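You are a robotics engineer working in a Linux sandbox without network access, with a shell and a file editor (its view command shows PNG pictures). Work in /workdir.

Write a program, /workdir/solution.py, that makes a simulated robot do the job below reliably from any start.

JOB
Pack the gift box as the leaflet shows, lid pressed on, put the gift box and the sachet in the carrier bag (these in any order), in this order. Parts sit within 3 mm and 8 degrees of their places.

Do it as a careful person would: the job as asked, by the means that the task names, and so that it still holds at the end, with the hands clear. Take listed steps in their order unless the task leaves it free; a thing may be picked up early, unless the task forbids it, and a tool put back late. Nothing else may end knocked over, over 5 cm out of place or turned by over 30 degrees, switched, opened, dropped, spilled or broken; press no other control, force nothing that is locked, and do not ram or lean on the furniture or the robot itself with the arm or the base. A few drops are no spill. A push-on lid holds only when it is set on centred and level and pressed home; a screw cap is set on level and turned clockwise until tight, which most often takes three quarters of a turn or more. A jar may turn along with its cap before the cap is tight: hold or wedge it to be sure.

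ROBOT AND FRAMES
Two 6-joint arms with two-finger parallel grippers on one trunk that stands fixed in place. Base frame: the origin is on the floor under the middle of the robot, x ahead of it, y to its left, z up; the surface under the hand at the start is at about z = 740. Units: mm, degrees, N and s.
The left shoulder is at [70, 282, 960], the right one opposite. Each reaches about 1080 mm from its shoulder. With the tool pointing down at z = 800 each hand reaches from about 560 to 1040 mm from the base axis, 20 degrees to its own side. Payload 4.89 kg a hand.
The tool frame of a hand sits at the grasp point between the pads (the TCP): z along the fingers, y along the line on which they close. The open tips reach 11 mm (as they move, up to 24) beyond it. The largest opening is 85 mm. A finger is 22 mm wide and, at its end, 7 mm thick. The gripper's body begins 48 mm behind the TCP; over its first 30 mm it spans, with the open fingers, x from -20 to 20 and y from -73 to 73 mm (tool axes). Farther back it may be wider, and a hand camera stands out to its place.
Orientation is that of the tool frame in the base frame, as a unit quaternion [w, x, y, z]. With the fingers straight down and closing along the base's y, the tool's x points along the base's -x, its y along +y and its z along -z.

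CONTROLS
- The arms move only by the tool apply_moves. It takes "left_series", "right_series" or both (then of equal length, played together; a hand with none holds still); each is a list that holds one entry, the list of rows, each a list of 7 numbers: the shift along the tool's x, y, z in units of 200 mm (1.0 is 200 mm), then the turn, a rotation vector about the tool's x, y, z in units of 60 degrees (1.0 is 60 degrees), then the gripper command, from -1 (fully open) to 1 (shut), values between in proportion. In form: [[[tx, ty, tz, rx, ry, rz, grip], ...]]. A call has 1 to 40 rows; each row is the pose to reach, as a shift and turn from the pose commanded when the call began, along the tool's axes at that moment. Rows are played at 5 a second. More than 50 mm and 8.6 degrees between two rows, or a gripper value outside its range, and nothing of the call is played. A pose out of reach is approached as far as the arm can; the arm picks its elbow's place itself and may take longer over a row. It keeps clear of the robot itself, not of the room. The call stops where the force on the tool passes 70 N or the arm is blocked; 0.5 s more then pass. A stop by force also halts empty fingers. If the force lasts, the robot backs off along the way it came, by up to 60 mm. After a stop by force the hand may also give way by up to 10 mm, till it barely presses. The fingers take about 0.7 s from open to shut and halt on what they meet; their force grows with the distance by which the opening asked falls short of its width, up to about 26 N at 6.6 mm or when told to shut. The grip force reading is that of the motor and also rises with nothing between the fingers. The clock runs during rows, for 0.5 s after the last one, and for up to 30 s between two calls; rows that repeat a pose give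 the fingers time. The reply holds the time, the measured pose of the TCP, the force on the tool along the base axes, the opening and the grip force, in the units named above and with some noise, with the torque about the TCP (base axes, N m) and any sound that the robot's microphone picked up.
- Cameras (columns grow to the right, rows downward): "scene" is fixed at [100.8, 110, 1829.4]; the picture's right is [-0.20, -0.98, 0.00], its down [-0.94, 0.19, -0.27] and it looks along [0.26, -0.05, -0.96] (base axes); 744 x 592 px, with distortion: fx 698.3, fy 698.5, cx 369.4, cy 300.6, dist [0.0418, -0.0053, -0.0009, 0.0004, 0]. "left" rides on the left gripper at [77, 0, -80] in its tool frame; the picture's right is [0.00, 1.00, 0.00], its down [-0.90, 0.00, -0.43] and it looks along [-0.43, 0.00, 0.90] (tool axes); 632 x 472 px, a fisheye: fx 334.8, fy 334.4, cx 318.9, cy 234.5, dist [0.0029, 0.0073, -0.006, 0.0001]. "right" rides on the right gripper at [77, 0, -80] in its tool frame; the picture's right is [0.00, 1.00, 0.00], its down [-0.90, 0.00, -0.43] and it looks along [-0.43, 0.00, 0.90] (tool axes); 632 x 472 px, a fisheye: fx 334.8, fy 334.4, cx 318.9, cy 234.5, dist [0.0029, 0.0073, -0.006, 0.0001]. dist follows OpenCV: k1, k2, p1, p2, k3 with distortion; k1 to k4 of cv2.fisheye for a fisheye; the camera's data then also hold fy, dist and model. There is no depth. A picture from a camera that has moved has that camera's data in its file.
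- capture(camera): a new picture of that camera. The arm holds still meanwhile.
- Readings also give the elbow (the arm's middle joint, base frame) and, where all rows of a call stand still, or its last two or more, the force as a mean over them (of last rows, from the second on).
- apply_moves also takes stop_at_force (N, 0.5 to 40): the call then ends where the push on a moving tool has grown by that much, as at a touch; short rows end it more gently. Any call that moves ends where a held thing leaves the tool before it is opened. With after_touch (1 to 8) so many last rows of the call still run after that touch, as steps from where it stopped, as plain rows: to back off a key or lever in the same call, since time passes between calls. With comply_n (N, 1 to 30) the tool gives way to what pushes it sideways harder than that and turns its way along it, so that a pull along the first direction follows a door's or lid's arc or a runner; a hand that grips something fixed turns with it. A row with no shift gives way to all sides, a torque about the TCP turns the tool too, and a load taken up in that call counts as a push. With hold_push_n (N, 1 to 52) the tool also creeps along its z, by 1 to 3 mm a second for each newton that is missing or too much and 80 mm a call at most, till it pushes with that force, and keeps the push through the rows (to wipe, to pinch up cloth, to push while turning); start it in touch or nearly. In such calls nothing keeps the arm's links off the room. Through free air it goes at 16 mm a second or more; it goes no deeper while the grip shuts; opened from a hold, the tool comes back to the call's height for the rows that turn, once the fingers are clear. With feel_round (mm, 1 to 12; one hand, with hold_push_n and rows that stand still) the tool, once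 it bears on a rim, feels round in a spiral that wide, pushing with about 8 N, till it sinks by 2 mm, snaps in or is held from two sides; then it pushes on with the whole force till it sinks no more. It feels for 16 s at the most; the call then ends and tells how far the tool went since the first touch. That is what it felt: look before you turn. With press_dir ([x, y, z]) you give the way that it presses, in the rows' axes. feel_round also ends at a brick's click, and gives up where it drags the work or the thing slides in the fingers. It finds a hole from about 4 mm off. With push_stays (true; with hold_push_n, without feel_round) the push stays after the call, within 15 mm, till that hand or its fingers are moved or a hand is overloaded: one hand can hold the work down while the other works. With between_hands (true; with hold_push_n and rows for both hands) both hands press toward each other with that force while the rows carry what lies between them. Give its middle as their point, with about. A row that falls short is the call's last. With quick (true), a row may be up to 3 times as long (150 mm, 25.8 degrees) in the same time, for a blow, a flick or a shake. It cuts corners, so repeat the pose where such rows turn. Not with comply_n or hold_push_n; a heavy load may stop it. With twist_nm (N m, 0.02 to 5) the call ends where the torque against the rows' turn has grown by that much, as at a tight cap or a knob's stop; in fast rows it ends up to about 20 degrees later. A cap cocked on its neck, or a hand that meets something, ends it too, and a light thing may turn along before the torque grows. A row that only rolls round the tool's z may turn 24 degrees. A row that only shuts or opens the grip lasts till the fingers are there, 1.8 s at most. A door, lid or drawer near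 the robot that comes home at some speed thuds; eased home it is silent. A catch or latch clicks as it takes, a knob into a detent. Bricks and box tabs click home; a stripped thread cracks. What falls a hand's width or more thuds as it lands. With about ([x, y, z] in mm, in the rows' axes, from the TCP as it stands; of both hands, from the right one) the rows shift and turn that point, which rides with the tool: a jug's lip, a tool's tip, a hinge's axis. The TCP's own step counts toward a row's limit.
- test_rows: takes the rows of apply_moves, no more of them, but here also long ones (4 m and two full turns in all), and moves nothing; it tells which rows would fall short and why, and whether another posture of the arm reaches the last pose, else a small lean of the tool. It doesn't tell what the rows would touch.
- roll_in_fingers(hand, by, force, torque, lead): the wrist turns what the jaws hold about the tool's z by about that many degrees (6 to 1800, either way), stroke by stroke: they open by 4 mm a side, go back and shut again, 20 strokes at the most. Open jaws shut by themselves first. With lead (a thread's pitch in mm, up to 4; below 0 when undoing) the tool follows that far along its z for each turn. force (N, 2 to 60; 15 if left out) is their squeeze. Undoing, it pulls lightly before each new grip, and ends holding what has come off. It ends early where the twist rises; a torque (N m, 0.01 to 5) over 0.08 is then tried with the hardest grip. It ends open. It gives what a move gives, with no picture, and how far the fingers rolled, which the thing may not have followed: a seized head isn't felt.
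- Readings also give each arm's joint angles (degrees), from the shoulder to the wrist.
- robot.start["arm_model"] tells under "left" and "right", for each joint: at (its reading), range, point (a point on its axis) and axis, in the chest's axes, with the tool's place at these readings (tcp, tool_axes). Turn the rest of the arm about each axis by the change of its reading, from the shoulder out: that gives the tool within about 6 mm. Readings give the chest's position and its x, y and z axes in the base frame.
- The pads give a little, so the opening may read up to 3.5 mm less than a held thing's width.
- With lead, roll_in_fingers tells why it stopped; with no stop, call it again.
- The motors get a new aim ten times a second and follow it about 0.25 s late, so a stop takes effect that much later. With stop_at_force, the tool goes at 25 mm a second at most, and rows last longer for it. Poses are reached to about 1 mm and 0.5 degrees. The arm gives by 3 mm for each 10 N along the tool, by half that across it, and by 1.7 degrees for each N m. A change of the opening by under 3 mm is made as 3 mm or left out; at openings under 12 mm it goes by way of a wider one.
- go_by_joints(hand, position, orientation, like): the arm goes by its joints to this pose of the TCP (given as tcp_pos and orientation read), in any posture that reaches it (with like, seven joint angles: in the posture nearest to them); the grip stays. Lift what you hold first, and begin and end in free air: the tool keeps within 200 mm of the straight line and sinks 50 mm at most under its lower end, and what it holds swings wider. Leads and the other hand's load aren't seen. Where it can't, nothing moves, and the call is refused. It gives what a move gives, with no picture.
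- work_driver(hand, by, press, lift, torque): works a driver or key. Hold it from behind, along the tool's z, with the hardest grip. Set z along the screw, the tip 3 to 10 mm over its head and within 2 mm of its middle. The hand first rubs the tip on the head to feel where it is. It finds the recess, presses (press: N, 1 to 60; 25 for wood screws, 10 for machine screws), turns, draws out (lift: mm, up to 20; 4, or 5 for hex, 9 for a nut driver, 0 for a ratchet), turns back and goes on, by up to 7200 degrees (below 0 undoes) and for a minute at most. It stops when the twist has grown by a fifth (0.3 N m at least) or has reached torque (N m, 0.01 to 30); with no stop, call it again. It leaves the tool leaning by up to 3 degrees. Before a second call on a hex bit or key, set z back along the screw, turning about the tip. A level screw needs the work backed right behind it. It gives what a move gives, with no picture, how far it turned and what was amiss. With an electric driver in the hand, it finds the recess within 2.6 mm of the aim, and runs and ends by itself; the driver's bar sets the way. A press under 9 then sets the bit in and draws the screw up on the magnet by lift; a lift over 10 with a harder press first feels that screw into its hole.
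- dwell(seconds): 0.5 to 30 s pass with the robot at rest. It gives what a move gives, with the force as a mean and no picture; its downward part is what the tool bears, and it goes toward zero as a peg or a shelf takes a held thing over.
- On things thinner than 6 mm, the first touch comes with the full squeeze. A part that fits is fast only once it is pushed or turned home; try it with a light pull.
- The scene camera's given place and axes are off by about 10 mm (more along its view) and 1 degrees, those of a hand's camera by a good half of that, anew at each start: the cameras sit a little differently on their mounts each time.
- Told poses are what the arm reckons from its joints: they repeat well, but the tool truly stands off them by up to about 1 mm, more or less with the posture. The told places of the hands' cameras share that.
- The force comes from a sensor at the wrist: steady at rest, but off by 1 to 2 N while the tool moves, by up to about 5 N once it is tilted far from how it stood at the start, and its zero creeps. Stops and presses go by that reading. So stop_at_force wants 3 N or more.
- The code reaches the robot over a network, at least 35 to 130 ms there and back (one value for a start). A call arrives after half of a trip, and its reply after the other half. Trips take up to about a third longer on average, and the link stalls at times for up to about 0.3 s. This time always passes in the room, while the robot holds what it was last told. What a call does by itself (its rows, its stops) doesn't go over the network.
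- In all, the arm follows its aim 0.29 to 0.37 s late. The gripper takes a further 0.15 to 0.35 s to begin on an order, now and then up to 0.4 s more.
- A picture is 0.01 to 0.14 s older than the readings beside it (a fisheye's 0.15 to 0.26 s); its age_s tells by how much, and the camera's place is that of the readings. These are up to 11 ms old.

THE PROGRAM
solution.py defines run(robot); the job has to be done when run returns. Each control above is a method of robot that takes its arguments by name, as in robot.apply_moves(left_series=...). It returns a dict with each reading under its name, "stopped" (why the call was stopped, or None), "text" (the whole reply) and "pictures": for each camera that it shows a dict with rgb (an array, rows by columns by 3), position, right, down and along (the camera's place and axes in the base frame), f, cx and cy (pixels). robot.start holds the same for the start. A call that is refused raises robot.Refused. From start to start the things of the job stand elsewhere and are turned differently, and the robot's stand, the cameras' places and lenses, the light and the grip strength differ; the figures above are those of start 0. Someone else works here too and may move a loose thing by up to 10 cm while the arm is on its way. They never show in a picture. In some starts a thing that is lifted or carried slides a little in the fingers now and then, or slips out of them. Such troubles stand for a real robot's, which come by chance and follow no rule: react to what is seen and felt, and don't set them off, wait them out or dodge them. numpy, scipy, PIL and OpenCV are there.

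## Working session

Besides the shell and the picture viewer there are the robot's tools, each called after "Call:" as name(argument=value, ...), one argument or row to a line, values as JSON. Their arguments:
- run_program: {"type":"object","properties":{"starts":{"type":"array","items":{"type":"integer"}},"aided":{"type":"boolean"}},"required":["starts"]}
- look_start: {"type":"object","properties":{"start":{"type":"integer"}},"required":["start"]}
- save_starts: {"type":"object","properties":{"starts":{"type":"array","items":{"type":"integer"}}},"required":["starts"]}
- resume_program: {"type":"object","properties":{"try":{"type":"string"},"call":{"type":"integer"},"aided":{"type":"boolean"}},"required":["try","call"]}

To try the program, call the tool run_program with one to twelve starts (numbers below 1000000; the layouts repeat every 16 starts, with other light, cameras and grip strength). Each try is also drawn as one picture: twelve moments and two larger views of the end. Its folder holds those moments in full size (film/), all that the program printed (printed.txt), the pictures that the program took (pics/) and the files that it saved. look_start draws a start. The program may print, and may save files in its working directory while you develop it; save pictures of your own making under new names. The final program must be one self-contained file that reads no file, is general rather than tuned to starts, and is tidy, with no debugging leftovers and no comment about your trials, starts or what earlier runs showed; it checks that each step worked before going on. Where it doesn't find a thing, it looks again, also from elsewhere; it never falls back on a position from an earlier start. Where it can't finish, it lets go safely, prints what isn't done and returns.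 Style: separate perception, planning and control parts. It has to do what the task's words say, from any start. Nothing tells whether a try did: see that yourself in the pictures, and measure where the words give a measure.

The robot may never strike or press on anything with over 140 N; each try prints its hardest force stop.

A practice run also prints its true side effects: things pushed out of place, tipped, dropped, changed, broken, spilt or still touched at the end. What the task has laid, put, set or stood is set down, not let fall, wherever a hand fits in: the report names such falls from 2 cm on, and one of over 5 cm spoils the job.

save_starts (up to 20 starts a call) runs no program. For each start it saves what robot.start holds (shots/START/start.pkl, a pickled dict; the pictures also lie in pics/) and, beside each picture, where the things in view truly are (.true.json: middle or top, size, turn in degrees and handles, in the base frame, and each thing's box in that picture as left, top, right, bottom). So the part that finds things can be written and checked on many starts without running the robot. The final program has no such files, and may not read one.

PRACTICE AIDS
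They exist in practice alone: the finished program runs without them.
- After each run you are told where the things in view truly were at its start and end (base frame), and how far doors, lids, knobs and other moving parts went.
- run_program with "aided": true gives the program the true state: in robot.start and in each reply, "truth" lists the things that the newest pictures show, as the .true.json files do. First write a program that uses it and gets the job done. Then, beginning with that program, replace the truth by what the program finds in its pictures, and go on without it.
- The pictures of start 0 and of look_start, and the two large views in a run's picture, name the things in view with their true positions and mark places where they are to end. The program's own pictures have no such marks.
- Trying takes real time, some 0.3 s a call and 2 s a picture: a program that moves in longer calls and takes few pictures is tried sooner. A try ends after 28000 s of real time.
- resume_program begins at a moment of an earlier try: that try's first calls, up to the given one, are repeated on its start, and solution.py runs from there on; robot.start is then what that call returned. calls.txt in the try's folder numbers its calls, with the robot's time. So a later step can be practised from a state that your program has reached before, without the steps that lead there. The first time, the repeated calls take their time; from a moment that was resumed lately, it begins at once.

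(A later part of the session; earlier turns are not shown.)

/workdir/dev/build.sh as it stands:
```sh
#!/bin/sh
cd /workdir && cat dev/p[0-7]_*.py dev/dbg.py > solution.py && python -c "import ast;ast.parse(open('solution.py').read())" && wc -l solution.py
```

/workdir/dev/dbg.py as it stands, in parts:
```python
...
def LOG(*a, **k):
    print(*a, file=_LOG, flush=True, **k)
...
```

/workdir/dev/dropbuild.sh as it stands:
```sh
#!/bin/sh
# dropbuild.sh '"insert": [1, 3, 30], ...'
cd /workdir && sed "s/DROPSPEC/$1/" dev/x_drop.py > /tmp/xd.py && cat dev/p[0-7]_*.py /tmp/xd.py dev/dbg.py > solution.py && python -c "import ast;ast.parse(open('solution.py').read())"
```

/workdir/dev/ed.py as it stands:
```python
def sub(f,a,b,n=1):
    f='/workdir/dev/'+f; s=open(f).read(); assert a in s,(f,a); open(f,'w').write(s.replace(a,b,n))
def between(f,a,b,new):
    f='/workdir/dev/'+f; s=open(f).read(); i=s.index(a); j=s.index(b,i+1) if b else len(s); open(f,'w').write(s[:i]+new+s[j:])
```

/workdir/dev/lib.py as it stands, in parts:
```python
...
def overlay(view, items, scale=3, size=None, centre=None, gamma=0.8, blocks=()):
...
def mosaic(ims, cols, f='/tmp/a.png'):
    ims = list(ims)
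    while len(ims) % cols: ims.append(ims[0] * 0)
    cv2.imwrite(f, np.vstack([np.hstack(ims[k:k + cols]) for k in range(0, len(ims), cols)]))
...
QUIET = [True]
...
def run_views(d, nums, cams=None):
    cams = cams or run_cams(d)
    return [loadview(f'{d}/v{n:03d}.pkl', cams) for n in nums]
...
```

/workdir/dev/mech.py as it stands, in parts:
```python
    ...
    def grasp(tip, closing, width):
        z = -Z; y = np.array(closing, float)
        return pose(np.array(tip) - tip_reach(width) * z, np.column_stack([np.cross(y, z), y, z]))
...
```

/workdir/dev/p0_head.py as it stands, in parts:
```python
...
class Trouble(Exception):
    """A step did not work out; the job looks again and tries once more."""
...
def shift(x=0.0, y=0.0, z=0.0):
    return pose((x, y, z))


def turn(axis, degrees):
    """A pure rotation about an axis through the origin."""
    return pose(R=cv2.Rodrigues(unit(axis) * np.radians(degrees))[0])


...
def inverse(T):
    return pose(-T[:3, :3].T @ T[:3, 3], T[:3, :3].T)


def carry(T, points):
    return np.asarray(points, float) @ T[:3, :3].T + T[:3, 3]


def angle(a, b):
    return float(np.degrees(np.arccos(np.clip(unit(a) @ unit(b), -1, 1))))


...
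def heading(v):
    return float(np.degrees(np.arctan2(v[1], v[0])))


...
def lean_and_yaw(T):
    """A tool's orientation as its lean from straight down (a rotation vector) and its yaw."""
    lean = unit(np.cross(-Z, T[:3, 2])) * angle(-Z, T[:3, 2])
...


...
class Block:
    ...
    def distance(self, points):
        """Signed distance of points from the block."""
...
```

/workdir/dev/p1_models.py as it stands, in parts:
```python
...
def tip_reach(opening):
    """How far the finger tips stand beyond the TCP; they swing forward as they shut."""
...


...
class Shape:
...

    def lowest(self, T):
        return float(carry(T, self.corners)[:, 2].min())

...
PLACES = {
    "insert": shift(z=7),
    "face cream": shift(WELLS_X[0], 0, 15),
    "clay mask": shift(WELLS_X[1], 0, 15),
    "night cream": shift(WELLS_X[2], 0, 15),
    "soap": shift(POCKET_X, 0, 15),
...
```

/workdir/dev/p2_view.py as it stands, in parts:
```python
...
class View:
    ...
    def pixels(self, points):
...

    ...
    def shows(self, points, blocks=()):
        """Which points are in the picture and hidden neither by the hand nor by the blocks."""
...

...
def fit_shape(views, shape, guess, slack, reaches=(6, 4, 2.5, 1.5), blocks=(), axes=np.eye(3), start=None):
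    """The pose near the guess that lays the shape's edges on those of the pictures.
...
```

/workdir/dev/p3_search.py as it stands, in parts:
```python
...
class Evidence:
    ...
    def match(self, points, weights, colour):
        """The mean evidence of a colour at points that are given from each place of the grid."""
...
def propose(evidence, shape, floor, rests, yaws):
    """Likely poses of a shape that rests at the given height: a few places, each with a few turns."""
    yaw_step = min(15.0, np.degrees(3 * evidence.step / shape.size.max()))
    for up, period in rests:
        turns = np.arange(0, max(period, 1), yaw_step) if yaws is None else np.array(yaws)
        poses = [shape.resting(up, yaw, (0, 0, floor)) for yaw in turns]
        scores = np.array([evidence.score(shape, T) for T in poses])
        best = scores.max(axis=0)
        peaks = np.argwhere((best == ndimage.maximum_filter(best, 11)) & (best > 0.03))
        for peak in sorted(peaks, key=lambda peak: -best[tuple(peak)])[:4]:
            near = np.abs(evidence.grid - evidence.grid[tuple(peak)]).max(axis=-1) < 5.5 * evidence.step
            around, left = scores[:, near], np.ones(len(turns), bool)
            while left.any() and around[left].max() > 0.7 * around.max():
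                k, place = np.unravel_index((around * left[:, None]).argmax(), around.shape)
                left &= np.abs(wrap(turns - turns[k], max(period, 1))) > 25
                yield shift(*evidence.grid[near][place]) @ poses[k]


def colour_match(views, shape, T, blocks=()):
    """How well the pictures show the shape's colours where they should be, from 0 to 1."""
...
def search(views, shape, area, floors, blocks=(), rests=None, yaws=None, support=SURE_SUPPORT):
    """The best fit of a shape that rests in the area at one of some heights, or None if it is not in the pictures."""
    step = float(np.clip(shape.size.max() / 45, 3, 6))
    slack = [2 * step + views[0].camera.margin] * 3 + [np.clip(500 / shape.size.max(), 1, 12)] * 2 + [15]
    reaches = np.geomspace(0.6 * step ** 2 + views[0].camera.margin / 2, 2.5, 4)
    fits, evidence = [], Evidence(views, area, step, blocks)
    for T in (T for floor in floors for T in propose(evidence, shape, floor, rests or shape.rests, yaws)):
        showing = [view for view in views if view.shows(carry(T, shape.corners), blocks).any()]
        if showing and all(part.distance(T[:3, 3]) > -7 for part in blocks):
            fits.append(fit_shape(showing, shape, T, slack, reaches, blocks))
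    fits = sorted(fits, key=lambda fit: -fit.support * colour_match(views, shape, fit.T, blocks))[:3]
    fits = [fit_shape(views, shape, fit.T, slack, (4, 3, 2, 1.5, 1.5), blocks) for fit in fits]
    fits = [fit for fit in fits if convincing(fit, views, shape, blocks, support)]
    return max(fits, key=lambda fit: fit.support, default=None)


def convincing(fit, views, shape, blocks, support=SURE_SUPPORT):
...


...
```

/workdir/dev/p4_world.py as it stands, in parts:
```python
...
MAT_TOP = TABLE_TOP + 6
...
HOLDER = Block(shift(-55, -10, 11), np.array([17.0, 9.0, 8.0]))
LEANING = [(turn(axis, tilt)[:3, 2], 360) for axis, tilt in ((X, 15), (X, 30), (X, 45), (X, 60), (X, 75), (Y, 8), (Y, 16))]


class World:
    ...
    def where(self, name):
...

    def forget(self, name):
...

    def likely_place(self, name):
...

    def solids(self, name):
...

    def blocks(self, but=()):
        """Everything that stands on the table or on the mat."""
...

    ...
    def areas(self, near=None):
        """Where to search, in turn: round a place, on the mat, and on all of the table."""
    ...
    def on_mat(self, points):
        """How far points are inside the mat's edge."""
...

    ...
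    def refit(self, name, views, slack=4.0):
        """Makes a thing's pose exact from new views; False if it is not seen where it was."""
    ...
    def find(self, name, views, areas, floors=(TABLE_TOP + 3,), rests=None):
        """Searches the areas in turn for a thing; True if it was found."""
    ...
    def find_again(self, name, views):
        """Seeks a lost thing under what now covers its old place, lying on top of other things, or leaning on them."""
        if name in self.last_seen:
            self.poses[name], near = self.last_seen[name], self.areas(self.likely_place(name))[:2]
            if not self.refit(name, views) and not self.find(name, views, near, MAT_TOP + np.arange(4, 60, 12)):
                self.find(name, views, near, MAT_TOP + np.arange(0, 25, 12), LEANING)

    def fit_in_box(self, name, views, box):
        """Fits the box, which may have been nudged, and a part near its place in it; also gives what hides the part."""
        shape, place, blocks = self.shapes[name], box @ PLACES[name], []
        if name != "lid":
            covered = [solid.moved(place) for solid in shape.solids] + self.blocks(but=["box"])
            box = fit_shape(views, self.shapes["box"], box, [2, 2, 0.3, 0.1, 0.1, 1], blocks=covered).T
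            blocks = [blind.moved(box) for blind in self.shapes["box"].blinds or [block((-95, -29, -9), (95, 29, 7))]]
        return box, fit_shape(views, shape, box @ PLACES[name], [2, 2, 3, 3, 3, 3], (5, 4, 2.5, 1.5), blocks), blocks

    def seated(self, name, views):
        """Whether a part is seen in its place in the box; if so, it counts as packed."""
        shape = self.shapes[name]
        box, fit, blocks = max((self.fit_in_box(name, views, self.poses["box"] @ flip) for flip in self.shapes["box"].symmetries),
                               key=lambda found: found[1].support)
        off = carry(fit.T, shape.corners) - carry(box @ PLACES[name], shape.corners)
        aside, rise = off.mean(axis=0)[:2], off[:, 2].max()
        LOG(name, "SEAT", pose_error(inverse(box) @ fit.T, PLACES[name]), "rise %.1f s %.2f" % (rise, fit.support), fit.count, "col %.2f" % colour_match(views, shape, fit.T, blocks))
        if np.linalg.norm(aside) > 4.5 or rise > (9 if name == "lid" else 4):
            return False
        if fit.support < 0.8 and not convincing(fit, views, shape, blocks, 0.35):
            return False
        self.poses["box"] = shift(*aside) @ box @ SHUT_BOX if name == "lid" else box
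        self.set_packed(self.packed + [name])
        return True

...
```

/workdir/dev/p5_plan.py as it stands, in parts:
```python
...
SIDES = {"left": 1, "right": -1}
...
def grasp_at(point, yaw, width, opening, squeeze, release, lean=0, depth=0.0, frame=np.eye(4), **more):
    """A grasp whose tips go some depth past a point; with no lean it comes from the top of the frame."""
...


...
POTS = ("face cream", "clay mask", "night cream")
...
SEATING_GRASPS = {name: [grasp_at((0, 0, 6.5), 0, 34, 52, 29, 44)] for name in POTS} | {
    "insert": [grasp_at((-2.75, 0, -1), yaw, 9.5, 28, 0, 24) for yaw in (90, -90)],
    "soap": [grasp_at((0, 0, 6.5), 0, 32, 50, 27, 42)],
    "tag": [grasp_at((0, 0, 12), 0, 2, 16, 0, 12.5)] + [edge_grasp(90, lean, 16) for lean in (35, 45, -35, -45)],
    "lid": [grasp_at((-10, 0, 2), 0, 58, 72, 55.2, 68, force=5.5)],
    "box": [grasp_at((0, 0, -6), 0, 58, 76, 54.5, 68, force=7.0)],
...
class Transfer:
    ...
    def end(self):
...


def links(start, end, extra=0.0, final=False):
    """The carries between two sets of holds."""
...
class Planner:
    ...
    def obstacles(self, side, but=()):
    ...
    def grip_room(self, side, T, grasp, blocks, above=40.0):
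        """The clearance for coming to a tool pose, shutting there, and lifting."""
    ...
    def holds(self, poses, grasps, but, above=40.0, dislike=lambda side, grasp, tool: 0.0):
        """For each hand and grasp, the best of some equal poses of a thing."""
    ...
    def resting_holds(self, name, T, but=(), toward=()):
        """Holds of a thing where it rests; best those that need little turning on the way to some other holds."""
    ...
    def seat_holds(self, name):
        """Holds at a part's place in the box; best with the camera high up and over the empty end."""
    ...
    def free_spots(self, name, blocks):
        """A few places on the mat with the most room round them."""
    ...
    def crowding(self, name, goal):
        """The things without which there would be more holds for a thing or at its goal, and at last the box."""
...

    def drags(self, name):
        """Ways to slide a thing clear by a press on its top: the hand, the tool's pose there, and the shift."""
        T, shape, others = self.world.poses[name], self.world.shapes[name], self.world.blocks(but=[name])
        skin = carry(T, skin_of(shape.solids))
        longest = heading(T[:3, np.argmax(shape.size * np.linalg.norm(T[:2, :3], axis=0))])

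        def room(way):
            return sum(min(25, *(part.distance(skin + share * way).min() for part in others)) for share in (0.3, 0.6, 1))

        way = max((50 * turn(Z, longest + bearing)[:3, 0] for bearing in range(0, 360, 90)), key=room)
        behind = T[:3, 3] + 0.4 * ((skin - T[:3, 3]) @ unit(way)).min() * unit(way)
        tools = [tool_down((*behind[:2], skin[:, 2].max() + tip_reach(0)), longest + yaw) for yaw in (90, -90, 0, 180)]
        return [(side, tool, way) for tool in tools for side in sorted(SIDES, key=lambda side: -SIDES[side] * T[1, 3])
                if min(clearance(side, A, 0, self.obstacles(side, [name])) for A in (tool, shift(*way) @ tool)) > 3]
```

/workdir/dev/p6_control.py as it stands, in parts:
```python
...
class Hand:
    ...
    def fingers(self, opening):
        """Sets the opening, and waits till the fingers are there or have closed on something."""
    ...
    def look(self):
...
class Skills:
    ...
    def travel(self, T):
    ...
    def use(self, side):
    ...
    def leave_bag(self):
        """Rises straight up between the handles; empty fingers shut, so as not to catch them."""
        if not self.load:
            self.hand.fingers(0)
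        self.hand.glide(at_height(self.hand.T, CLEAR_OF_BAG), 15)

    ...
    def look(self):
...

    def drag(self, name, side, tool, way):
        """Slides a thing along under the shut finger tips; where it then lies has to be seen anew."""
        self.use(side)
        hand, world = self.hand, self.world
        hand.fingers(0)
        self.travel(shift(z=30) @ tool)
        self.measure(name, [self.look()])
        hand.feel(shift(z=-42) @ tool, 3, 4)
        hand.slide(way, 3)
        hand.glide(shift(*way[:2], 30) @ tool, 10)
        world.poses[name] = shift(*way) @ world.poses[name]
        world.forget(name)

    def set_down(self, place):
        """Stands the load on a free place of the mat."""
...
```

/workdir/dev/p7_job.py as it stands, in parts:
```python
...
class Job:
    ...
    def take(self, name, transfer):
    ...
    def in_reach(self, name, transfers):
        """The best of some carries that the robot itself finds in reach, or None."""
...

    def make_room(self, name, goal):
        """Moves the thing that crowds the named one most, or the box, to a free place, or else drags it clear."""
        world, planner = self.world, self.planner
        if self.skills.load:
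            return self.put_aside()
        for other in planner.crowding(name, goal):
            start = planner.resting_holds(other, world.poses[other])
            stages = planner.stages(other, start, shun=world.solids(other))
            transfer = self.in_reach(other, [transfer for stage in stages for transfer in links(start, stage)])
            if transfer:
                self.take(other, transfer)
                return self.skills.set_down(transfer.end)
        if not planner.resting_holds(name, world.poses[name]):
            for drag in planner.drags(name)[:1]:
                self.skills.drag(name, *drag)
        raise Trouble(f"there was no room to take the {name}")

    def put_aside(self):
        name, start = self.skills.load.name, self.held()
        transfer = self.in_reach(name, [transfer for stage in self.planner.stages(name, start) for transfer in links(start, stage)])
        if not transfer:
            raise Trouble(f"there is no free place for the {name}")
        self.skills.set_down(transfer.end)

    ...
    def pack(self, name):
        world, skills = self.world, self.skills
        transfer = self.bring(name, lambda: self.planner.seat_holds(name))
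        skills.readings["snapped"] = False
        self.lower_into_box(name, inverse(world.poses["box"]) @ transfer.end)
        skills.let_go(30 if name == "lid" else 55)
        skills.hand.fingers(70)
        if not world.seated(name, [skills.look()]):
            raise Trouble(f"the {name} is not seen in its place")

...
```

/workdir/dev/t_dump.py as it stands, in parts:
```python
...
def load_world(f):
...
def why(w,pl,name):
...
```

```bash
cd /workdir && sh dev/build.sh; sed -n 80,100p dev/lib.py; cat > /tmp/t1.py <<'EOF'
exec(open('/workdir/dev/t_dump.py').read())
import re
ims=[]
for s,wn in ((2,197),(12,169),(9,155)):
    d=f'runs/023_start{s}'
    w,pl,dd=load_world(f'{d}/w{wn}.pkl')
    nums=sorted(int(f[-7:-4]) for f in glob.glob(d+'/v*.pkl'))
    nums=[n for n in nums if n>wn][:9]
    V=run_views(d,nums)
    print(s,nums,[t for t in V[-1].truth if 'clay' in t['name']])
    for v in V[-3:]:
        ims.append(overlay(v,[],3,(420,330),v.pixels((w.poses['box']@PLACES['clay mask'])[:3,3])) if False else cv2.getRectSubPix(overlay(v,[],3),(420,330),tuple(map(float,3*v.pixels((w.poses['box']@PLACES['clay mask'])[:3,3])))))
mosaic(ims,3)
EOF
python3 /tmp/t1.py
```

```text
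2288 solution.py
def truths(V):
    tr = {}
    for v in V:
        for t in v.truth or []:
            tr[{**NAMES, 'gift kit board': 'mat', 'gift box leaflet': 'leaflet'}.get(t['name'], t['name'])] = t
    return tr
2 [202, 205, 208, 211, 214, 217, 221, 224, 227] [{'name': 'mini clay mask pot', 'centre': [617.0, -19.0, 781.0], 'size': [34.0, 34.0, 40.0], 'yaw': 108.0, 'tilt': 47, 'foot_top_z': [750.0, 812.0]}]
12 [174, 177, 180, 183, 186, 189, 193, 196, 199] [{'name': 'mini clay mask pot', 'centre': [528.0, -61.0, 781.0], 'size': [34.0, 34.0, 40.0], 'yaw': 144.0, 'tilt': 51, 'foot_top_z': [750.0, 813.0]}]
9 [159, 162, 165, 168, 171, 174, 178, 181, 184] [{'name': 'mini clay mask pot', 'centre': [419.0, 125.0, 781.0], 'size': [34.0, 34.0, 40.0], 'yaw': 24.0, 'tilt': 133, 'foot_top_z': [750.0, 812.0]}]
```

View /tmp/a.png

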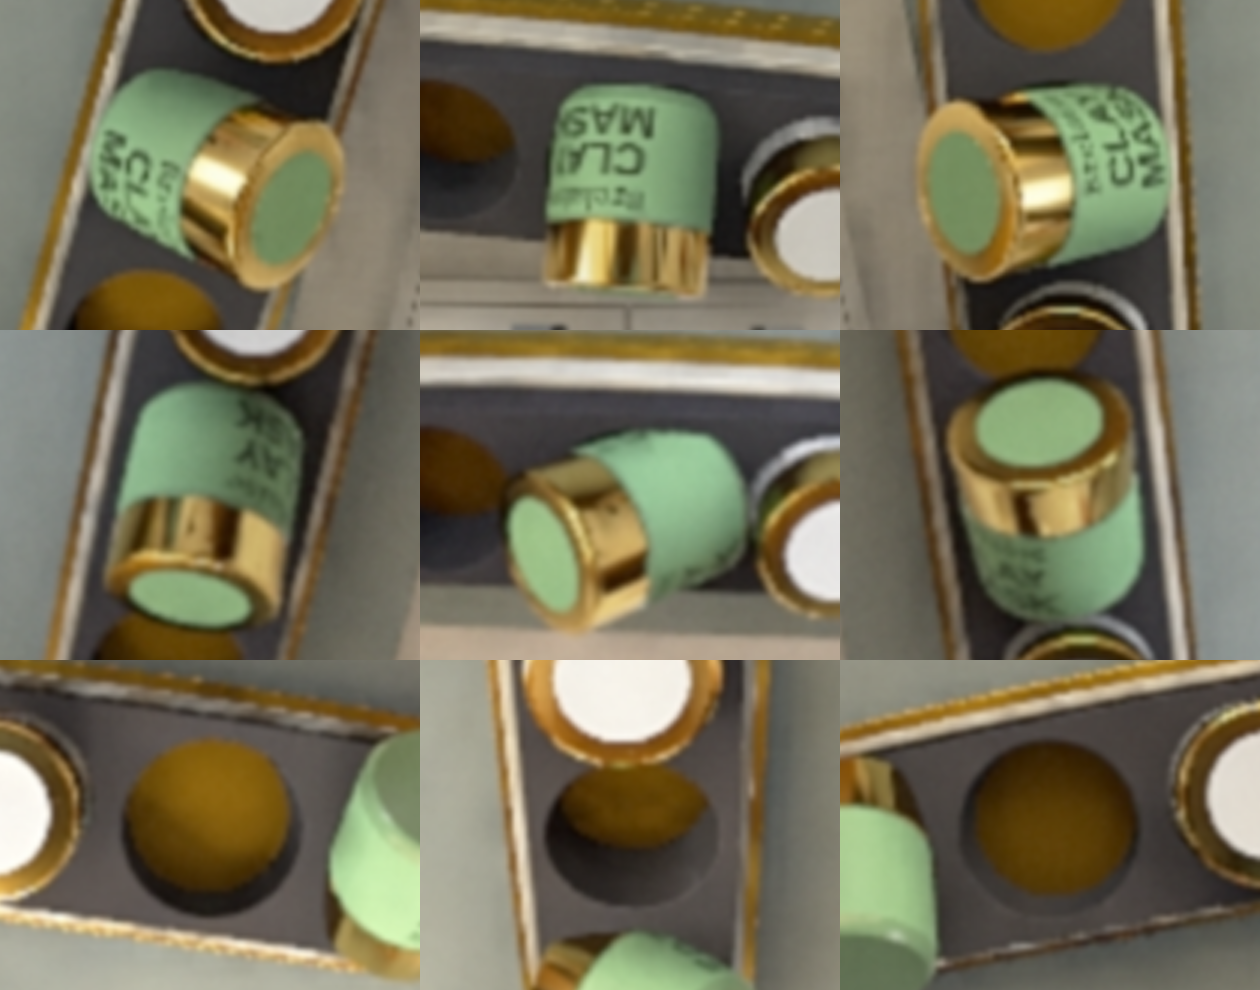

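```bash
cd /workdir && python3 - <<'EOF'
import re,glob,collections,numpy as np
S=collections.defaultdict(list)
for d in sorted(glob.glob('runs/019_start*')+glob.glob('runs/02*_start*')):
    prev=''
    for l in open(d+'/log.txt'):
        if l.startswith('====='): prev=l
        m=re.match(r'(.*) SEAT \[.*\] rise (\S+) s (\S+) (\d+) col (\S+)',l)
        if m: S[m[1],'recover' in prev].append((float(m[3]),float(m[5]),float(m[2]),int(m[4])))
for k,v in sorted(S.items()):
    v=np.array(v); print(k,len(v),'s',np.sort(v[:,0])[[0,1%len(v),len(v)//2,-1]],'col',np.sort(v[:,1])[[0,1%len(v),len(v)//2,-1]],'rise',v[:,2].min(),v[:,2].max(),'n',v[:,3].min())
EOF
for s in 2 12; do echo "=== $s"; awk '/>>> DROP lid/{f=1} f' runs/023_start$s/log.txt | grep -E "^(lid|box|TRUTH (lid|box)|>>>|=====|TROUBLE)|hold_push" | cut -c1-200 | head -60; done
```

```text
('clay mask', False) 18 s [0.74 0.76 0.8  0.84] col [0.78 0.79 0.88 0.95] rise 0.9 2.4 n 92.0
('clay mask', True) 6 s [0.36 0.38 0.5  0.79] col [0.06 0.07 0.37 0.95] rise -2.8 1.9 n 286.0
('face cream', False) 22 s [0.75 0.77 0.83 0.89] col [0.72 0.75 0.88 0.95] rise 1.4 3.0 n 92.0
('face cream', True) 1 s [0.39 0.39 0.39 0.39] col [0.16 0.16 0.16 0.16] rise -1.8 -1.8 n 431.0
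('insert', False) 20 s [0.26 0.88 0.91 0.94] col [0.02 0.38 0.84 0.9 ] rise -0.2 0.9 n 311.0
('insert', True) 10 s [0.18 0.19 0.24 0.91] col [0.02 0.02 0.02 0.76] rise 0.3 4.4 n 1382.0
('lid', False) 12 s [0.72 0.73 0.93 0.95] col [0.81 0.83 1.01 1.01] rise 0.3 1.8 n 140.0
('lid', True) 19 s [0.07 0.13 0.34 0.75] col [0.2  0.2  0.25 1.02] rise -6.4 10.1 n 1087.0
('night cream', False) 21 s [0.62 0.64 0.7  0.78] col [0.78 0.78 0.85 0.92] rise -0.2 3.4 n 93.0
('night cream', True) 2 s [0.38 0.41 0.41 0.41] col [0.07 0.1  0.1  0.1 ] rise -2.8 -2.0 n 389.0
('soap', False) 21 s [0.88 0.89 0.92 0.94] col [0.74 0.8  1.01 1.01] rise 1.0 2.7 n 82.0
('soap', True) 1 s [0.21 0.21 0.21 0.21] col [0.04 0.04 0.04 0.04] rise 1.1 1.1 n 306.0
('tag', False) 21 s [0.46 0.51 0.9  0.94] col [0.44 0.48 0.98 0.98] rise -0.2 1.3 n 55.0
=== 2
>>> DROP lid row 19
>>> DROP lid row 19
TROUBLE what the hand held has slipped out w332.pkl
===== pack the lid 1 recover
lid SEAT [ 0.54 -2.22  3.74 -2.63 -2.97 -0.92] rise 10.1 s 0.34 1094 col 0.94
box refit 9 [np.float64(0.27), np.float64(0.27)] 1416 col 0.05 moved [-0.32 -0.66 -0.  ] err [-2.2 -1.8  0. ] tilt 0.0
box refit 9 [np.float64(0.27), np.float64(0.27)] 1416 col 0.05 moved [-0.32 -0.66 -0.  ] err [-2.2 -1.8  0. ] tilt 0.0
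lid refit 9 [np.float64(0.15)] 894 col 0.75 moved [-0.9  -0.28 -0.42] err [-8.8  1.5 30.4] tilt 2.2
lid refit 9 [np.float64(0.73)] 1043 col 1.02 moved [-0.01  0.03  0.03] err [-2.1 -0.3  0.2] tilt 175.2
lid refit 18 [np.float64(0.59)] 2218 col 0.98 moved [0.24 0.87 0.15] err [-1.9  0.6  0.4] tilt 4.8
box refit 18 [np.float64(0.65), np.float64(0.65)] 524 col 0.24 moved [ 2.17  0.32 -0.11] err [ 0.3 -0.8 -0.1] tilt 0.0
box refit 18 [np.float64(0.59), np.float64(0.59)] 516 col 0.63 moved [ 0.99 -2.12 -7.55] err [ -4.  -19.2   0. ] tilt 0.0
===== pack the lid 1 
lid transfers 2 [('left', 0.4, True), ('right', 0.4, True)]
lid refit 1 [np.float64(0.86)] 183 col 1.01 moved [ 1.56  0.31 -1.  ] err [-0.3  0.9 -0.6] tilt 6.0
lid newest 0.86 183
lid refit 2 [np.float64(0.81)] 325 col 0.96 moved [ 0.43 -0.02 -0.25] err [ 0.1  0.9 -0.9] tilt 4.8
lid newest 0.80 140
lid refit 3 [np.float64(0.77)] 465 col 0.92 moved [ 0.1  -0.06 -0.13] err [ 0.2  0.8 -1. ] tilt 4.7
lid newest 0.68 140
lid lifted, error [0.99 0.   0.17 0.   0.05 0.  ]
lid in hand [-0.07  0.34 -0.46  0.23  0.57  0.18] s 0.53 101
box refit 1 [np.float64(0.24), np.float64(0.24)] 54 col 0.10 moved [ 2.78 -0.13 -0.03] err [ -1.2 -19.3   0. ] tilt 0.0
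TROUBLE the box is not where it was w409.pkl
===== pack the lid 2 recover
box refit 3 [np.float64(0.88), np.float64(0.88)] 59 col 0.87 moved [-0.16 -0.33  0.46] err [ 0.3  0.9 -0.1] tilt 0.0
===== pack the lid 2 
lid transfers 1 [('left', 0.2, True)]
lid in hand [-0.07  0.18 -0.41  0.09 -0.26 -0.12] s 0.55 99
box refit 1 [np.float64(0.85), np.float64(0.85)] 36 col 0.67 moved [ 0.28 -0.62  0.06] err [0.6 0.3 0. ] tilt 0.0
box newest 0.85 36
lid in hand [-0.05  0.1  -0.1  -0.01 -0.42 -0.22] s 0.52 96
box refit 2 [np.float64(0.79), np.float64(0.79)] 69 col 0.67 moved [ 0.07  0.03 -0.01] err [ 0.6  0.3 -0. ] tilt 0.0
box newest 0.65 33
lid PECK 0 0 short 39.6
#430 t804.2 left {'hold_push_n': 6, 'feel_round': 4} [614.9, -30.8, 836.2] F [1.8, -1.4, 6.0] M [0.11, -0.17, -0.02] w 61.6 15.1  ['the left tool went since the first touch: [1.8, 3.2, -0.8]']
lid PECK felt round [-0.38  2.76 38.92]
lid in hand [ 0.91 -0.45 -3.13 -0.17  4.74  0.34] s 0.64 114
box refit 1 [np.float64(0.85), np.float64(0.71)] 45 col 0.68 moved [-0.1   0.94 -0.09] err [-0.5  0.2 -0.1] tilt 1.9
box newest 0.85 45
lid in hand [0.17 0.05 0.09 0.04 0.58 0.16] s 0.46 116
box refit 2 [np.float64(0.77), np.float64(0.72)] 71 col 0.66 moved [0.01 0.54 0.1 ] err [-0.4  0.8  0. ] tilt 0.0
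box newest 0.62 27
lid PECK 0 0 short 10.8
TRUTH lid [615.0, -42.0, 789.0] -> [617.0, -47.0, 786.0] 6
#440 t834.7 left {'hold_push_n': 6, 'feel_round': 4} [617.9, -36.5, 800.9] F [-0.4, 0.1, 4.3] M [0.07, 0.02, 0.04] w 58.9 9.1  ['the left tool went since the first touch: [2.6, -4.9, -3.3]']
lid PECK felt round [ 2.59 -4.89  7.45]
lid in hand [-0.04  0.38 -2.29 -0.19  5.64 -0.04] s 0.58 144
box refit 1 [np.float64(0.78), np.float64(0.71)] 28 col 0.78 moved [2.82 1.28 0.38] err [0.4 0.1 0.4] tilt 0.2
box newest 0.71 21
lid in hand [-0.01  0.01 -0.08 -0.12  0.1   0.12] s 0.40 145
box refit 2 [np.float64(0.73), np.float64(0.7)] 22 col 0.79 moved [ 0.23 -0.02 -0.38] err [0.6 0.  0. ] tilt 0.0
box newest 0.06 1
TRUTH box [617.0, -40.0, 755.0] -> [632.0, -43.0, 759.0] 15
TRUTH box [633.0, -43.0, 759.0] -> [638.0, -44.0, 757.0] 14
lid PECK 0 0 short 37.8
TRUTH box [638.0, -44.0, 757.0] -> [648.0, -46.0, 755.0] 13
#450 t855.6 left {'hold_push_n': 6, 'feel_round': 4} [618.3, -32.9, 821.6] F [0.4, -0.1, 2.0] M [0.11, 0.22, 0.02] w 61.6 14.5 stopped in row 4 (left hand): it sank and bears again, or is held from tw
lid PECK felt round [ 0.23 -3.87 31.48]
TROUBLE the lid does not go into its place w451.pkl
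=== 12
>>> DROP lid row 13
TRUTH box [527.0, -84.0, 755.0] -> [551.0, -80.0, 755.0] 0
TROUBLE what the hand held has slipped out w301.pkl
===== pack the lid 1 recover
lid SEAT [ 0.26 -0.69  1.03 -0.92  1.41  1.21] rise 3.8 s 0.07 1360 col 0.21
box refit 9 [np.float64(0.15), np.float64(0.15)] 1533 col 0.22 moved [-1.66  6.41  0.05] err [-25.4   2.5   0. ] tilt 0.0
box refit 9 [np.float64(0.71), np.float64(0.67)] 1250 col 0.76 moved [-0.15 -0.06  0.33] err [-0.2  1.1 -0. ] tilt 0.0
lid refit 9 [np.float64(0.88), np.float64(0.88)] 1405 col 1.01 moved [ 0.02 -0.04 -0.09] err [-0.1  0.  -0.5] tilt 0.0
===== pack the lid 1 
lid transfers 0 []
lid transfers 48 [('right', 9.3, False), ('right', 9.6, False), ('right', 9.7, False), ('right', 9.9, False)]
lid refit 1 [np.float64(0.95), np.float64(0.89)] 216 col 1.02 moved [0.11 0.35 0.14] err [-0.   0.4 -0.3] tilt 180.0
lid newest 0.94 216
lid refit 2 [np.float64(0.91), np.float64(0.94)] 356 col 1.02 moved [ 0.16 -0.32 -0.02] err [ 0.1  0.1 -0.3] tilt 180.0
lid newest 0.95 140
lid refit 3 [np.float64(0.91), np.float64(0.94)] 470 col 1.02 moved [ 0.11 -0.11 -0.  ] err [ 0.3 -0.  -0.3] tilt 180.0
lid newest 0.93 114
TRUTH lid [449.0, -70.0, 767.0] -> [449.0, -71.0, 792.0] 180
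lid lifted, error [ 0.7   0.   -0.09 -0.    0.05 -0.  ]
lid in hand [-0.25 -0.34  0.71 -0.11 -0.2  -0.22] s 0.85 67
lid transfers 0 []
lid transfers 110 [('left', 2.8, False), ('left', 2.8, False), ('right', 3.5, False), ('right', 3.5, False)]
lid refit 1 [np.float64(0.91), np.float64(0.83)] 173 col 0.99 moved [-0.21 -2.09  0.1 ] err [ 0.5 -0.  -0. ] tilt 90.0
lid newest 0.89 173
lid refit 2 [np.float64(0.88), np.float64(0.86)] 313 col 0.97 moved [-0.53  0.19  0.3 ] err [0.  0.2 0.3] tilt 90.0
lid newest 0.89 140
lid refit 3 [np.float64(0.88), np.float64(0.87)] 425 col 0.98 moved [ 0.01 -0.2   0.17] err [ 0.  -0.   0.5] tilt 90.0
lid newest 0.82 112
lid lifted, error [-0.23  0.   -0.15 -0.   -0.04  0.  ]
lid in hand [-0.46 -0.2   2.18 -0.33  0.15 -0.12] s 0.91 67
TRUTH lid [400.0, -65.0, 792.0] -> [400.0, -64.0, 778.0] 0
TRUTH lid [400.0, -64.0, 778.0] -> [400.0, -64.0, 767.0] 0
lid transfers 2 [('right', 0.4, True), ('left', 0.7, True)]
lid refit 1 [np.float64(0.96), np.float64(0.95)] 216 col 1.02 moved [0.17 1.75 0.25] err [-1.1  0.8 -0.4] tilt 0.0
lid newest 0.96 216
lid refit 2 [np.float64(0.92), np.float64(0.95)] 356 col 1.02 moved [ 0.33 -0.32 -0.32] err [-0.7  0.5 -0.7] tilt 0.0
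lid newest 0.95 140
lid refit 3 [np.float64(0.9), np.float64(0.93)] 496 col 1.02 moved [ 0.23 -0.   -0.08] err [-0.5  0.5 -0.7] tilt 0.0
lid newest 0.90 140
TRUTH lid [400.0, -64.0, 767.0] -> [401.0, -64.0, 792.0] 0
lid lifted, error [-0.41 -0.    0.36  0.   -0.11  0.  ]
lid in hand [ 0.26 -0.48  0.45 -0.36 -0.09  0.03] s 0.86 94
box refit 1 [np.float64(0.81), np.float64(0.68)] 53 col 0.66 moved [ 0.59 -0.54  0.02] err [ 0.4  0.5 -0. ] tilt 1.8
box newest 0.81 53
lid in hand [-0.   -0.03  0.07 -0.    0.07  0.  ] s 0.83 94
box refit 2 [np.float64(0.79), np.float64(0.72)] 83 col 0.62 moved [ 0.21  0.06 -0.26] err [ 0.6  0.6 -0.3] tilt 2.4
box newest 0.70 31
>>> DROP lid row 22
TRUTH box [551.0, -80.0, 755.0] -> [567.0, -79.0, 756.0] 1
TROUBLE what the hand held has slipped out w401.pkl
===== pack the lid 2 recover
lid SEAT [-1.15  2.39 -1.11  4.12  0.45  0.21] rise 1.8 s 0.13 1323 col 0.25
box refit 9 [np.float64(0.16), np.float64(0.17)] 1455 col 0.47 moved [3.49 2.01 0.27] err [-11.9   1.6   0. ] tilt 0.0
box refit 9 [np.float64(0.78), np.float64(0.78), np.float64(0.57)] 1363 col 0.75 moved [-0.1  -0.01 -0.32] err [-0.1 -0.1  0.1] tilt 0.0
lid refit 9 [np.float64(0.89), np.float64(0.9)] 1191 col 1.02 moved [ 0.08 -0.02 -0.1 ] err [-0.2  0.6 -0.4] tilt 180.0
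===== pack the lid 2 
lid transfers 0 []
lid transfers 56 [('right', 9.2, False), ('right', 9.4, False), ('right', 9.6, False), ('right', 9.7, False)]
lid refit 1 [np.float64(0.91), np.float64(0.83)] 216 col 1.02 moved [ 0.18  0.49 -0.03] err [ 0.   1.1 -0.4] tilt 180.0
lid newest 0.89 216
```

```bash
cd /workdir && ls runs/023_start2/w*.pkl runs/023_start12/w*.pkl | tr '\n' ' '; cat > /tmp/t1.py <<'EOF'
exec(open('/workdir/dev/t_dump.py').read())
for f in [sorted(glob.glob('runs/023_start2/w*.pkl'))[-1],sorted(glob.glob('runs/023_start12/w*.pkl'))[-1]]:
    w,pl,d=load_world(f)
    print(f, w.packed)
    for n,T in w.poses.items(): print(' ',n,T[:3,3].round(1),round(heading(T[:3,0]),1),round(angle(T[:3,2],Z),1))
    print(len(pl.resting_holds('lid',w.poses['lid'])), len(pl.seat_holds('lid')))
    why(w,pl,'box')
    g=SEATING_GRASPS['lid'][0]; tool=w.poses['box']@PLACES['lid']@g.T
    for side in SIDES:
        bl=pl.obstacles(side,['lid','box'])
        print(side, sorted((round(pl.grip_room(side,tool,g,[b]),1),k) for k,b in enumerate(bl))[:3], len(bl))
    print(w.solids('leaflet')[0].distance(w.poses['box'][:3,3]))
EOF
python3 /tmp/t1.py
```

```text
runs/023_start12/w169.pkl runs/023_start12/w301.pkl runs/023_start12/w401.pkl runs/023_start12/w502.pkl runs/023_start12/w545.pkl runs/023_start12/w563.pkl runs/023_start12/w582.pkl runs/023_start12/w600.pkl runs/023_start12/w619.pkl runs/023_start12/w637.pkl runs/023_start12/w656.pkl runs/023_start2/w092.pkl runs/023_start2/w197.pkl runs/023_start2/w332.pkl runs/023_start2/w409.pkl runs/023_start2/w451.pkl runs/023_start2/w478.pkl runs/023_start2/w496.pkl runs/023_start2/w515.pkl runs/023_start2/w533.pkl runs/023_start2/w552.pkl runs/023_start2/w570.pkl runs/023_start2/w589.pkl runs/023_start2/w589.pkl ['insert', 'face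 cream', 'clay mask', 'night cream', 'soap', 'tag']
  mat [515.7 108.5 743. ] -90.0 0.1
  leaflet [745.2 -21.3 874.8] -90.2 60.1
  bag [ 530.1 -321.4  802.6] 89.9 0.0
  lid [470.4   3.  766.4] -90.1 0.0
  box [648.  -46.2 754.2] -90.3 10.9
  sachet [620.1 245.2 793.5] 60.4 0.0
4 0
left 0 w58 lean 11 yaw -90 roll -64 room -12.5
right 0 w58 lean 11 yaw -90 roll 110 room -12.5
left [(np.float64(-14.0), 7), (np.float64(30.4), 0), (np.float64(36.7), 1)] 17
right [(np.float64(-14.0), 7), (np.float64(30.4), 0), (np.float64(36.7), 1)] 17
22.097398530550223
runs/023_start12/w656.pkl ['insert', 'face cream', 'clay mask', 'night cream', 'soap', 'tag']
  mat [444.8  10.1 743. ] -94.1 0.0
  leaflet [ 694.9 -121.8  875.2] -90.1 60.1
  bag [ 481.4 -421.4  802.5] 90.1 0.0
  lid [474.7 -64.8 766.6] -45.1 0.0
  box [598.1 -82.9 751.9] -90.7 6.8
  sachet [373.  261.5 793.4] 98.3 0.0
4 0
left 0 w58 lean 7 yaw -91 roll -59 room -13.8
right 0 w58 lean 7 yaw -91 roll 109 room -13.8
left [(np.float64(-12.2), 7), (np.float64(30.9), 0), (np.float64(32.8), 1)] 17
right [(np.float64(-12.2), 7), (np.float64(30.9), 0), (np.float64(32.8), 1)] 17
20.77622426808166
```

```bash
cd /workdir && cat > /tmp/e.py <<'EOF'
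exec(open('/workdir/dev/ed.py').read())
sub('p3_search.py','''    """Likely poses of a shape that rests at the given height: a few places, each with a few turns."""''','''    """Likely poses, with their scores, of a shape that rests at the given height: a few places, each with a few turns."""''')
sub('p3_search.py','''                yield shift(*evidence.grid[near][place]) @ poses[k]''','''                yield around[k, place], shift(*evidence.grid[near][place]) @ poses[k]''')
between('p3_search.py','''    for T in (T for floor in floors''','''    return max(fits, key''','''    proposals = [(score, T) for floor in floors for score, T in propose(evidence, shape, floor, rests or shape.rests, yaws)
                 if all(part.distance(T[:3, 3]) > -7 for part in blocks)]
    LOG("proposals", len(proposals))
    for _, T in sorted(proposals, key=lambda proposal: -proposal[0])[:60]:
        showing = [view for view in views if view.shows(carry(T, shape.corners), blocks).any()]
        if showing:
            fits.append(fit_shape(showing, shape, T, slack, reaches, blocks))
    fits = [fit for fit in fits if fit.count > 40]
    fits = sorted(fits, key=lambda fit: -fit.support * colour_match(views, shape, fit.T, blocks))[:3]
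    fits = [fit_shape(views, shape, fit.T, slack, (4, 3, 2, 1.5, 1.5), blocks) for fit in fits]
    fits = [fit for fit in fits if convincing(fit, views, shape, blocks, support)]
''')
sub('p4_world.py','''LEANING = [(turn(axis, tilt)[:3, 2], 360) for axis, tilt in ((X, 15), (X, 30), (X, 45), (X, 60), (X, 75), (Y, 8), (Y, 16))]
''','')
between('p4_world.py','''            self.poses[name], near = self.last_seen''','''    def fit_in_box(''','''            self.poses[name], shape = self.last_seen[name], self.shapes[name]
            if not self.refit(name, views):
                self.find(name, views, self.areas(self.likely_place(name))[:2], MAT_TOP + np.arange(0, 50, 12),
                          shape.rests + shape.leanings())

''')
sub('p1_models.py','''    def lowest(self, T):''','''    def leanings(self):
        """Like rests, the directions that may point up when the thing leans on something."""
        if self.solids[0].round:
            tilts = [(0, tilt) for tilt in (22, 45, 68, 112, 135, 158)]
        elif self.size.max() > 100:
            tilts = [(0, tilt) for tilt in (15, 30, 45, 60, 75)] + [(90, 8), (90, 16)]
        else:
            tilts = list(itertools.product((0, 45, 90, 135), (25, 50, 75))) + [(45, 90), (135, 90)]
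        return [((turn(Z, bearing) @ turn(X, tilt))[:3, 2], 360) for bearing, tilt in tilts]

    def lowest(self, T):''')
sub('p4_world.py','''    def seated(self, name, views):
        """Whether a part is seen in its place in the box; if so, it counts as packed."""''','''    def seated(self, name, views, felt=False):
        """Whether a part is seen in its place in the box, clearly unless it was also felt there; if so, it is packed."""''')
sub('p4_world.py','''        if fit.support < 0.8 and not convincing(fit, views, shape, blocks, 0.35):''','''        if fit.support < 0.8 and fit.support * colour_match(views, shape, fit.T, blocks) < (0.14 if felt else 0.4):''')
sub('p7_job.py','''world.seated(name, [skills.look()])''','''world.seated(name, [skills.look()], felt=True)''')
EOF
python3 /tmp/e.py && sh dev/build.sh; cat > /tmp/t1.py <<'EOF'
exec(open('/workdir/dev/t_dump.py').read())
ims=[]
QUIET[0]=False
for s,wn in ((2,197),(12,169),(9,155)):
    d=f'runs/023_start{s}'
    w,pl,dd=load_world(f'{d}/w{wn}.pkl')
    nums=sorted(int(f[-7:-4]) for f in glob.glob(d+'/v*.pkl'))
    nums=[n for n in nums if n>wn][:9]
    V=run_views(d,nums)
    w.last_seen['clay mask']=dd['T']@dd['load'][1]
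    print(s,[t for t in V[-1].truth if 'clay' in t['name']]); t0=time.time()
    print('seated',w.seated('clay mask',V))
    print('find',w.find('clay mask',V,w.areas(w.likely_place('clay mask'))),time.time()-t0)
    w.find_again('clay mask',V); print(time.time()-t0)
    print([(k[0],round(h.cost,1), round(angle((h.T@k[1].T)[:3,2],-Z))) for k,h in pl.resting_holds('clay mask',w.poses['clay mask']).items()])
    pickle.dump(dict(dd,poses=w.poses),open(f'/tmp/cock{s}.pkl','wb'))
EOF
python3 /tmp/t1.py
```

```text
2302 solution.py
2 [{'name': 'mini clay mask pot', 'centre': [617.0, -19.0, 781.0], 'size': [34.0, 34.0, 40.0], 'yaw': 108.0, 'tilt': 47, 'foot_top_z': [750.0, 812.0]}]
clay mask SEAT [-0.32 -0.07  1.5   0.7  -0.82  0.05] rise 1.8 s 0.50 470 col 0.40
seated False
proposals 0
proposals 0
proposals 0
proposals 0
find False 10.036814212799072
clay mask refit 9 [np.float64(0.28)] 525 col 0.25 moved [ 0.85 -0.34 -0.28] err [604.2 -12.2 846.7] tilt 5.7
proposals 92
clay mask refit 9 [np.float64(0.72)] 577 col 0.97 moved [0.13 0.02 0.08] err [615.4 -19.7 780.9] tilt 47.2
21.935285568237305
[]
12 [{'name': 'mini clay mask pot', 'centre': [528.0, -61.0, 781.0], 'size': [34.0, 34.0, 40.0], 'yaw': 144.0, 'tilt': 51, 'foot_top_z': [750.0, 813.0]}]
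clay mask SEAT [-0.57 -1.2   0.03 -1.79 -0.06 -0.06] rise 0.6 s 0.34 522 col 0.36
seated False
proposals 0
proposals 8
proposals 0
proposals 0
find False 10.1012704372406
clay mask refit 9 [np.float64(0.27)] 730 col 0.13 moved [-0.35  0.56 -0.32] err [526.9 -53.1 846.4] tilt 8.7
proposals 93
clay mask refit 9 [np.float64(0.78)] 664 col 0.98 moved [-0.02 -0.02  0.04] err [527.2 -61.2 782. ] tilt 50.1
24.018349647521973
[('left', np.float64(1.6), 7), ('left', np.float64(2.2), 7), ('right', np.float64(2.0), 7), ('right', np.float64(1.7), 7)]
9 [{'name': 'mini clay mask pot', 'centre': [419.0, 125.0, 781.0], 'size': [34.0, 34.0, 40.0], 'yaw': 24.0, 'tilt': 133, 'foot_top_z': [750.0, 812.0]}]
clay mask SEAT [-0.8  -0.13 -3.16 -0.52  1.02  0.16] rise -2.8 s 0.40 642 col 0.08
seated False
proposals 0
proposals 0
proposals 0
proposals 1
find False 10.187408447265625
clay mask refit 9 [np.float64(0.13)] 773 col 0.09 moved [-0.72 -0.91 -0.29] err [368.7 122.7 845.6] tilt 11.7
proposals 99
clay mask refit 9 [np.float64(0.82)] 555 col 0.91 moved [ 0.01  0.   -0.02] err [419.1 125.4 782.3] tilt 132.8
24.916651248931885
[('left', np.float64(1.5), 4), ('left', np.float64(1.7), 4), ('right', np.float64(2.2), 4), ('right', np.float64(1.4), 4)]
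```

```bash
cd /workdir && cat > /tmp/e.py <<'EOF'
exec(open('/workdir/dev/ed.py').read())
sub('p5_plan.py','''    def drags(self, name):''','''    def rough_transfers(self, name):
        """Carries to a free spot with the fingers straight down, for a small, firm thing that lies askew."""
        T, shape, grasps = self.world.poses[name], self.world.shapes[name], []
        for yaw, rise in itertools.product(range(0, 360, 15), (-2, 3, 8)):
            width, least = np.ptp(carry(T, shape.corners) @ turn(Z, yaw)[:3, 1]), shape.size.min()
            grasps.append(grasp_at(T[:3, 3] + rise * Z, yaw, width, width + 12, least - 5, width + 12, frame=inverse(T),
                                   give=width - least + 6, cost=(width + 2 * rise) / 4))
        spots = self.free_spots(name, self.world.blocks(but=[name]))
        ends = [shift(*(spot - (*T[:2, 3], shape.lowest(T)))) @ T for spot in spots]
        return links(self.holds([T], grasps, [name]), self.holds(ends, grasps, [name]))

    def drags(self, name):''')
sub('p5_plan.py','''        def room(way):
            return sum(min(25, *(part.distance(skin + share * way).min() for part in others)) for share in (0.3, 0.6, 1))

        way = max((50 * turn(Z, longest + bearing)[:3, 0] for bearing in range(0, 360, 90)), key=room)
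''','''        def merit(way):
            room = sum(min(25, *(part.distance(skin + share * way).min() for part in others)) for share in (0.3, 0.6, 1))
            return room + 0.1 * self.world.on_mat(T[:3, 3] + way)

        way = max((50 * turn(Z, longest + bearing)[:3, 0] for bearing in range(0, 360, 90)), key=merit)
''')
between('p7_job.py','''    def make_room(''','''    def put_aside(''','''    def make_room(self, name, goal):
        """Moves the thing that crowds the named one most, or the box, to a free place; failing that, uses rougher means."""
        world, planner, skills = self.world, self.planner, self.skills
        if skills.load:
            return self.put_aside()
        stuck = not planner.resting_holds(name, world.poses[name])
        rough = stuck and name in (*POTS, "soap") and self.in_reach(name, planner.rough_transfers(name))
        for other in [] if rough else planner.crowding(name, goal):
            start = planner.resting_holds(other, world.poses[other])
            stages = planner.stages(other, start, shun=world.solids(other))
            transfer = self.in_reach(other, [transfer for stage in stages for transfer in links(start, stage)])
            if transfer:
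                self.take(other, transfer)
                return skills.set_down(transfer.end)
        if rough:
            self.take(name, rough)
            skills.set_down(rough.end)
            world.forget(name)
        elif stuck or name in PLACES:
            skills.drag(name if stuck else "box")
        raise Trouble(f"there was no room to take the {name}")

''')
between('p6_control.py','''    def drag(''','''        hand.fingers(0)
        self.travel(shift(z=30) @ tool)''','''    def drag(self, name):
        """Slides a thing clear under the shut finger tips; where it then lies has to be seen anew."""
        drags = self.planner.drags(name)
        if not drags:
            raise Trouble(f"there is no way to slide the {name} clear")
        side, tool, way = drags[0]
        self.use(side)
        hand, world = self.hand, self.world
''')
sub('p5_plan.py','''        T, shape, others = self.world.poses[name], self.world.shapes[name], self.world.blocks(but=[name])''','''        T, shape, others = self.world.where(name), self.world.shapes[name], self.world.blocks(but=[name])''')
EOF
python3 /tmp/e.py && sh dev/build.sh; cat > /tmp/t1.py <<'EOF'
exec(open('/workdir/dev/t_dump.py').read())
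for s in (2,12,9):
    w,pl,dd=load_world(f'/tmp/cock{s}.pkl'); t0=time.time()
    R=sorted(pl.rough_transfers('clay mask'),key=lambda t:t.cost)
    print(s,len(R),time.time()-t0,[(t.side,round(t.cost,1),round(t.grasp.width),round(lean_and_yaw(t.start@t.grasp.T)[1]),round((t.start@t.grasp.T)[2,3]-tip_reach(t.grasp.width)),t.end[:3,3].round()) for t in R[:3]])
for f in [sorted(glob.glob('runs/023_start2/w*.pkl'))[-1],sorted(glob.glob('runs/023_start12/w*.pkl'))[-1]]:
    w,pl,d=load_world(f)
    print([(s,t[:3,3].round(),w_.round()) for s,t,w_ in pl.drags('box')][:2])
EOF
python3 /tmp/t1.py
```

```text
2323 solution.py
2 72 7.517185688018799 [('left', np.float64(12.2), 49, -60, 779, array([516.,   4., 771.])), ('right', np.float64(12.2), 49, 45, 779, array([531.,  79., 771.])), ('right', np.float64(12.3), 50, 60, 779, array([531.,  79., 771.]))]
12 69 6.305480241775513 [('right', np.float64(8.7), 35, 90, 780, array([535., 130., 771.])), ('left', np.float64(8.8), 35, -90, 780, array([535., 130., 771.])), ('left', np.float64(9.4), 35, 90, 780, array([550., 205., 771.]))]
9 132 7.296336650848389 [('right', np.float64(8.3), 34, 90, 780, array([345.,  19., 771.])), ('left', np.float64(8.3), 34, -90, 780, array([360., -56., 771.])), ('left', np.float64(9.3), 34, 90, 780, array([420., -11., 771.]))]
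[('right', array([660., -46., 816.]), array([-50.,   0.,   0.])), ('left', array([660., -46., 816.]), array([-50.,   0.,   0.]))]
[('right', array([599., -45., 814.]), array([ -1., -50.,   0.])), ('left', array([599., -45., 814.]), array([ -1., -50.,   0.]))]
```

```bash
cd /workdir && sh dev/dropbuild.sh '"lid": [1, 12, 70, "near"], "clay mask": [1, 5, 40, "near"], "soap": [1, 5, 40, "near"], "tag": [1, 5, 40, "near"]'
```

```text
(no output)
```

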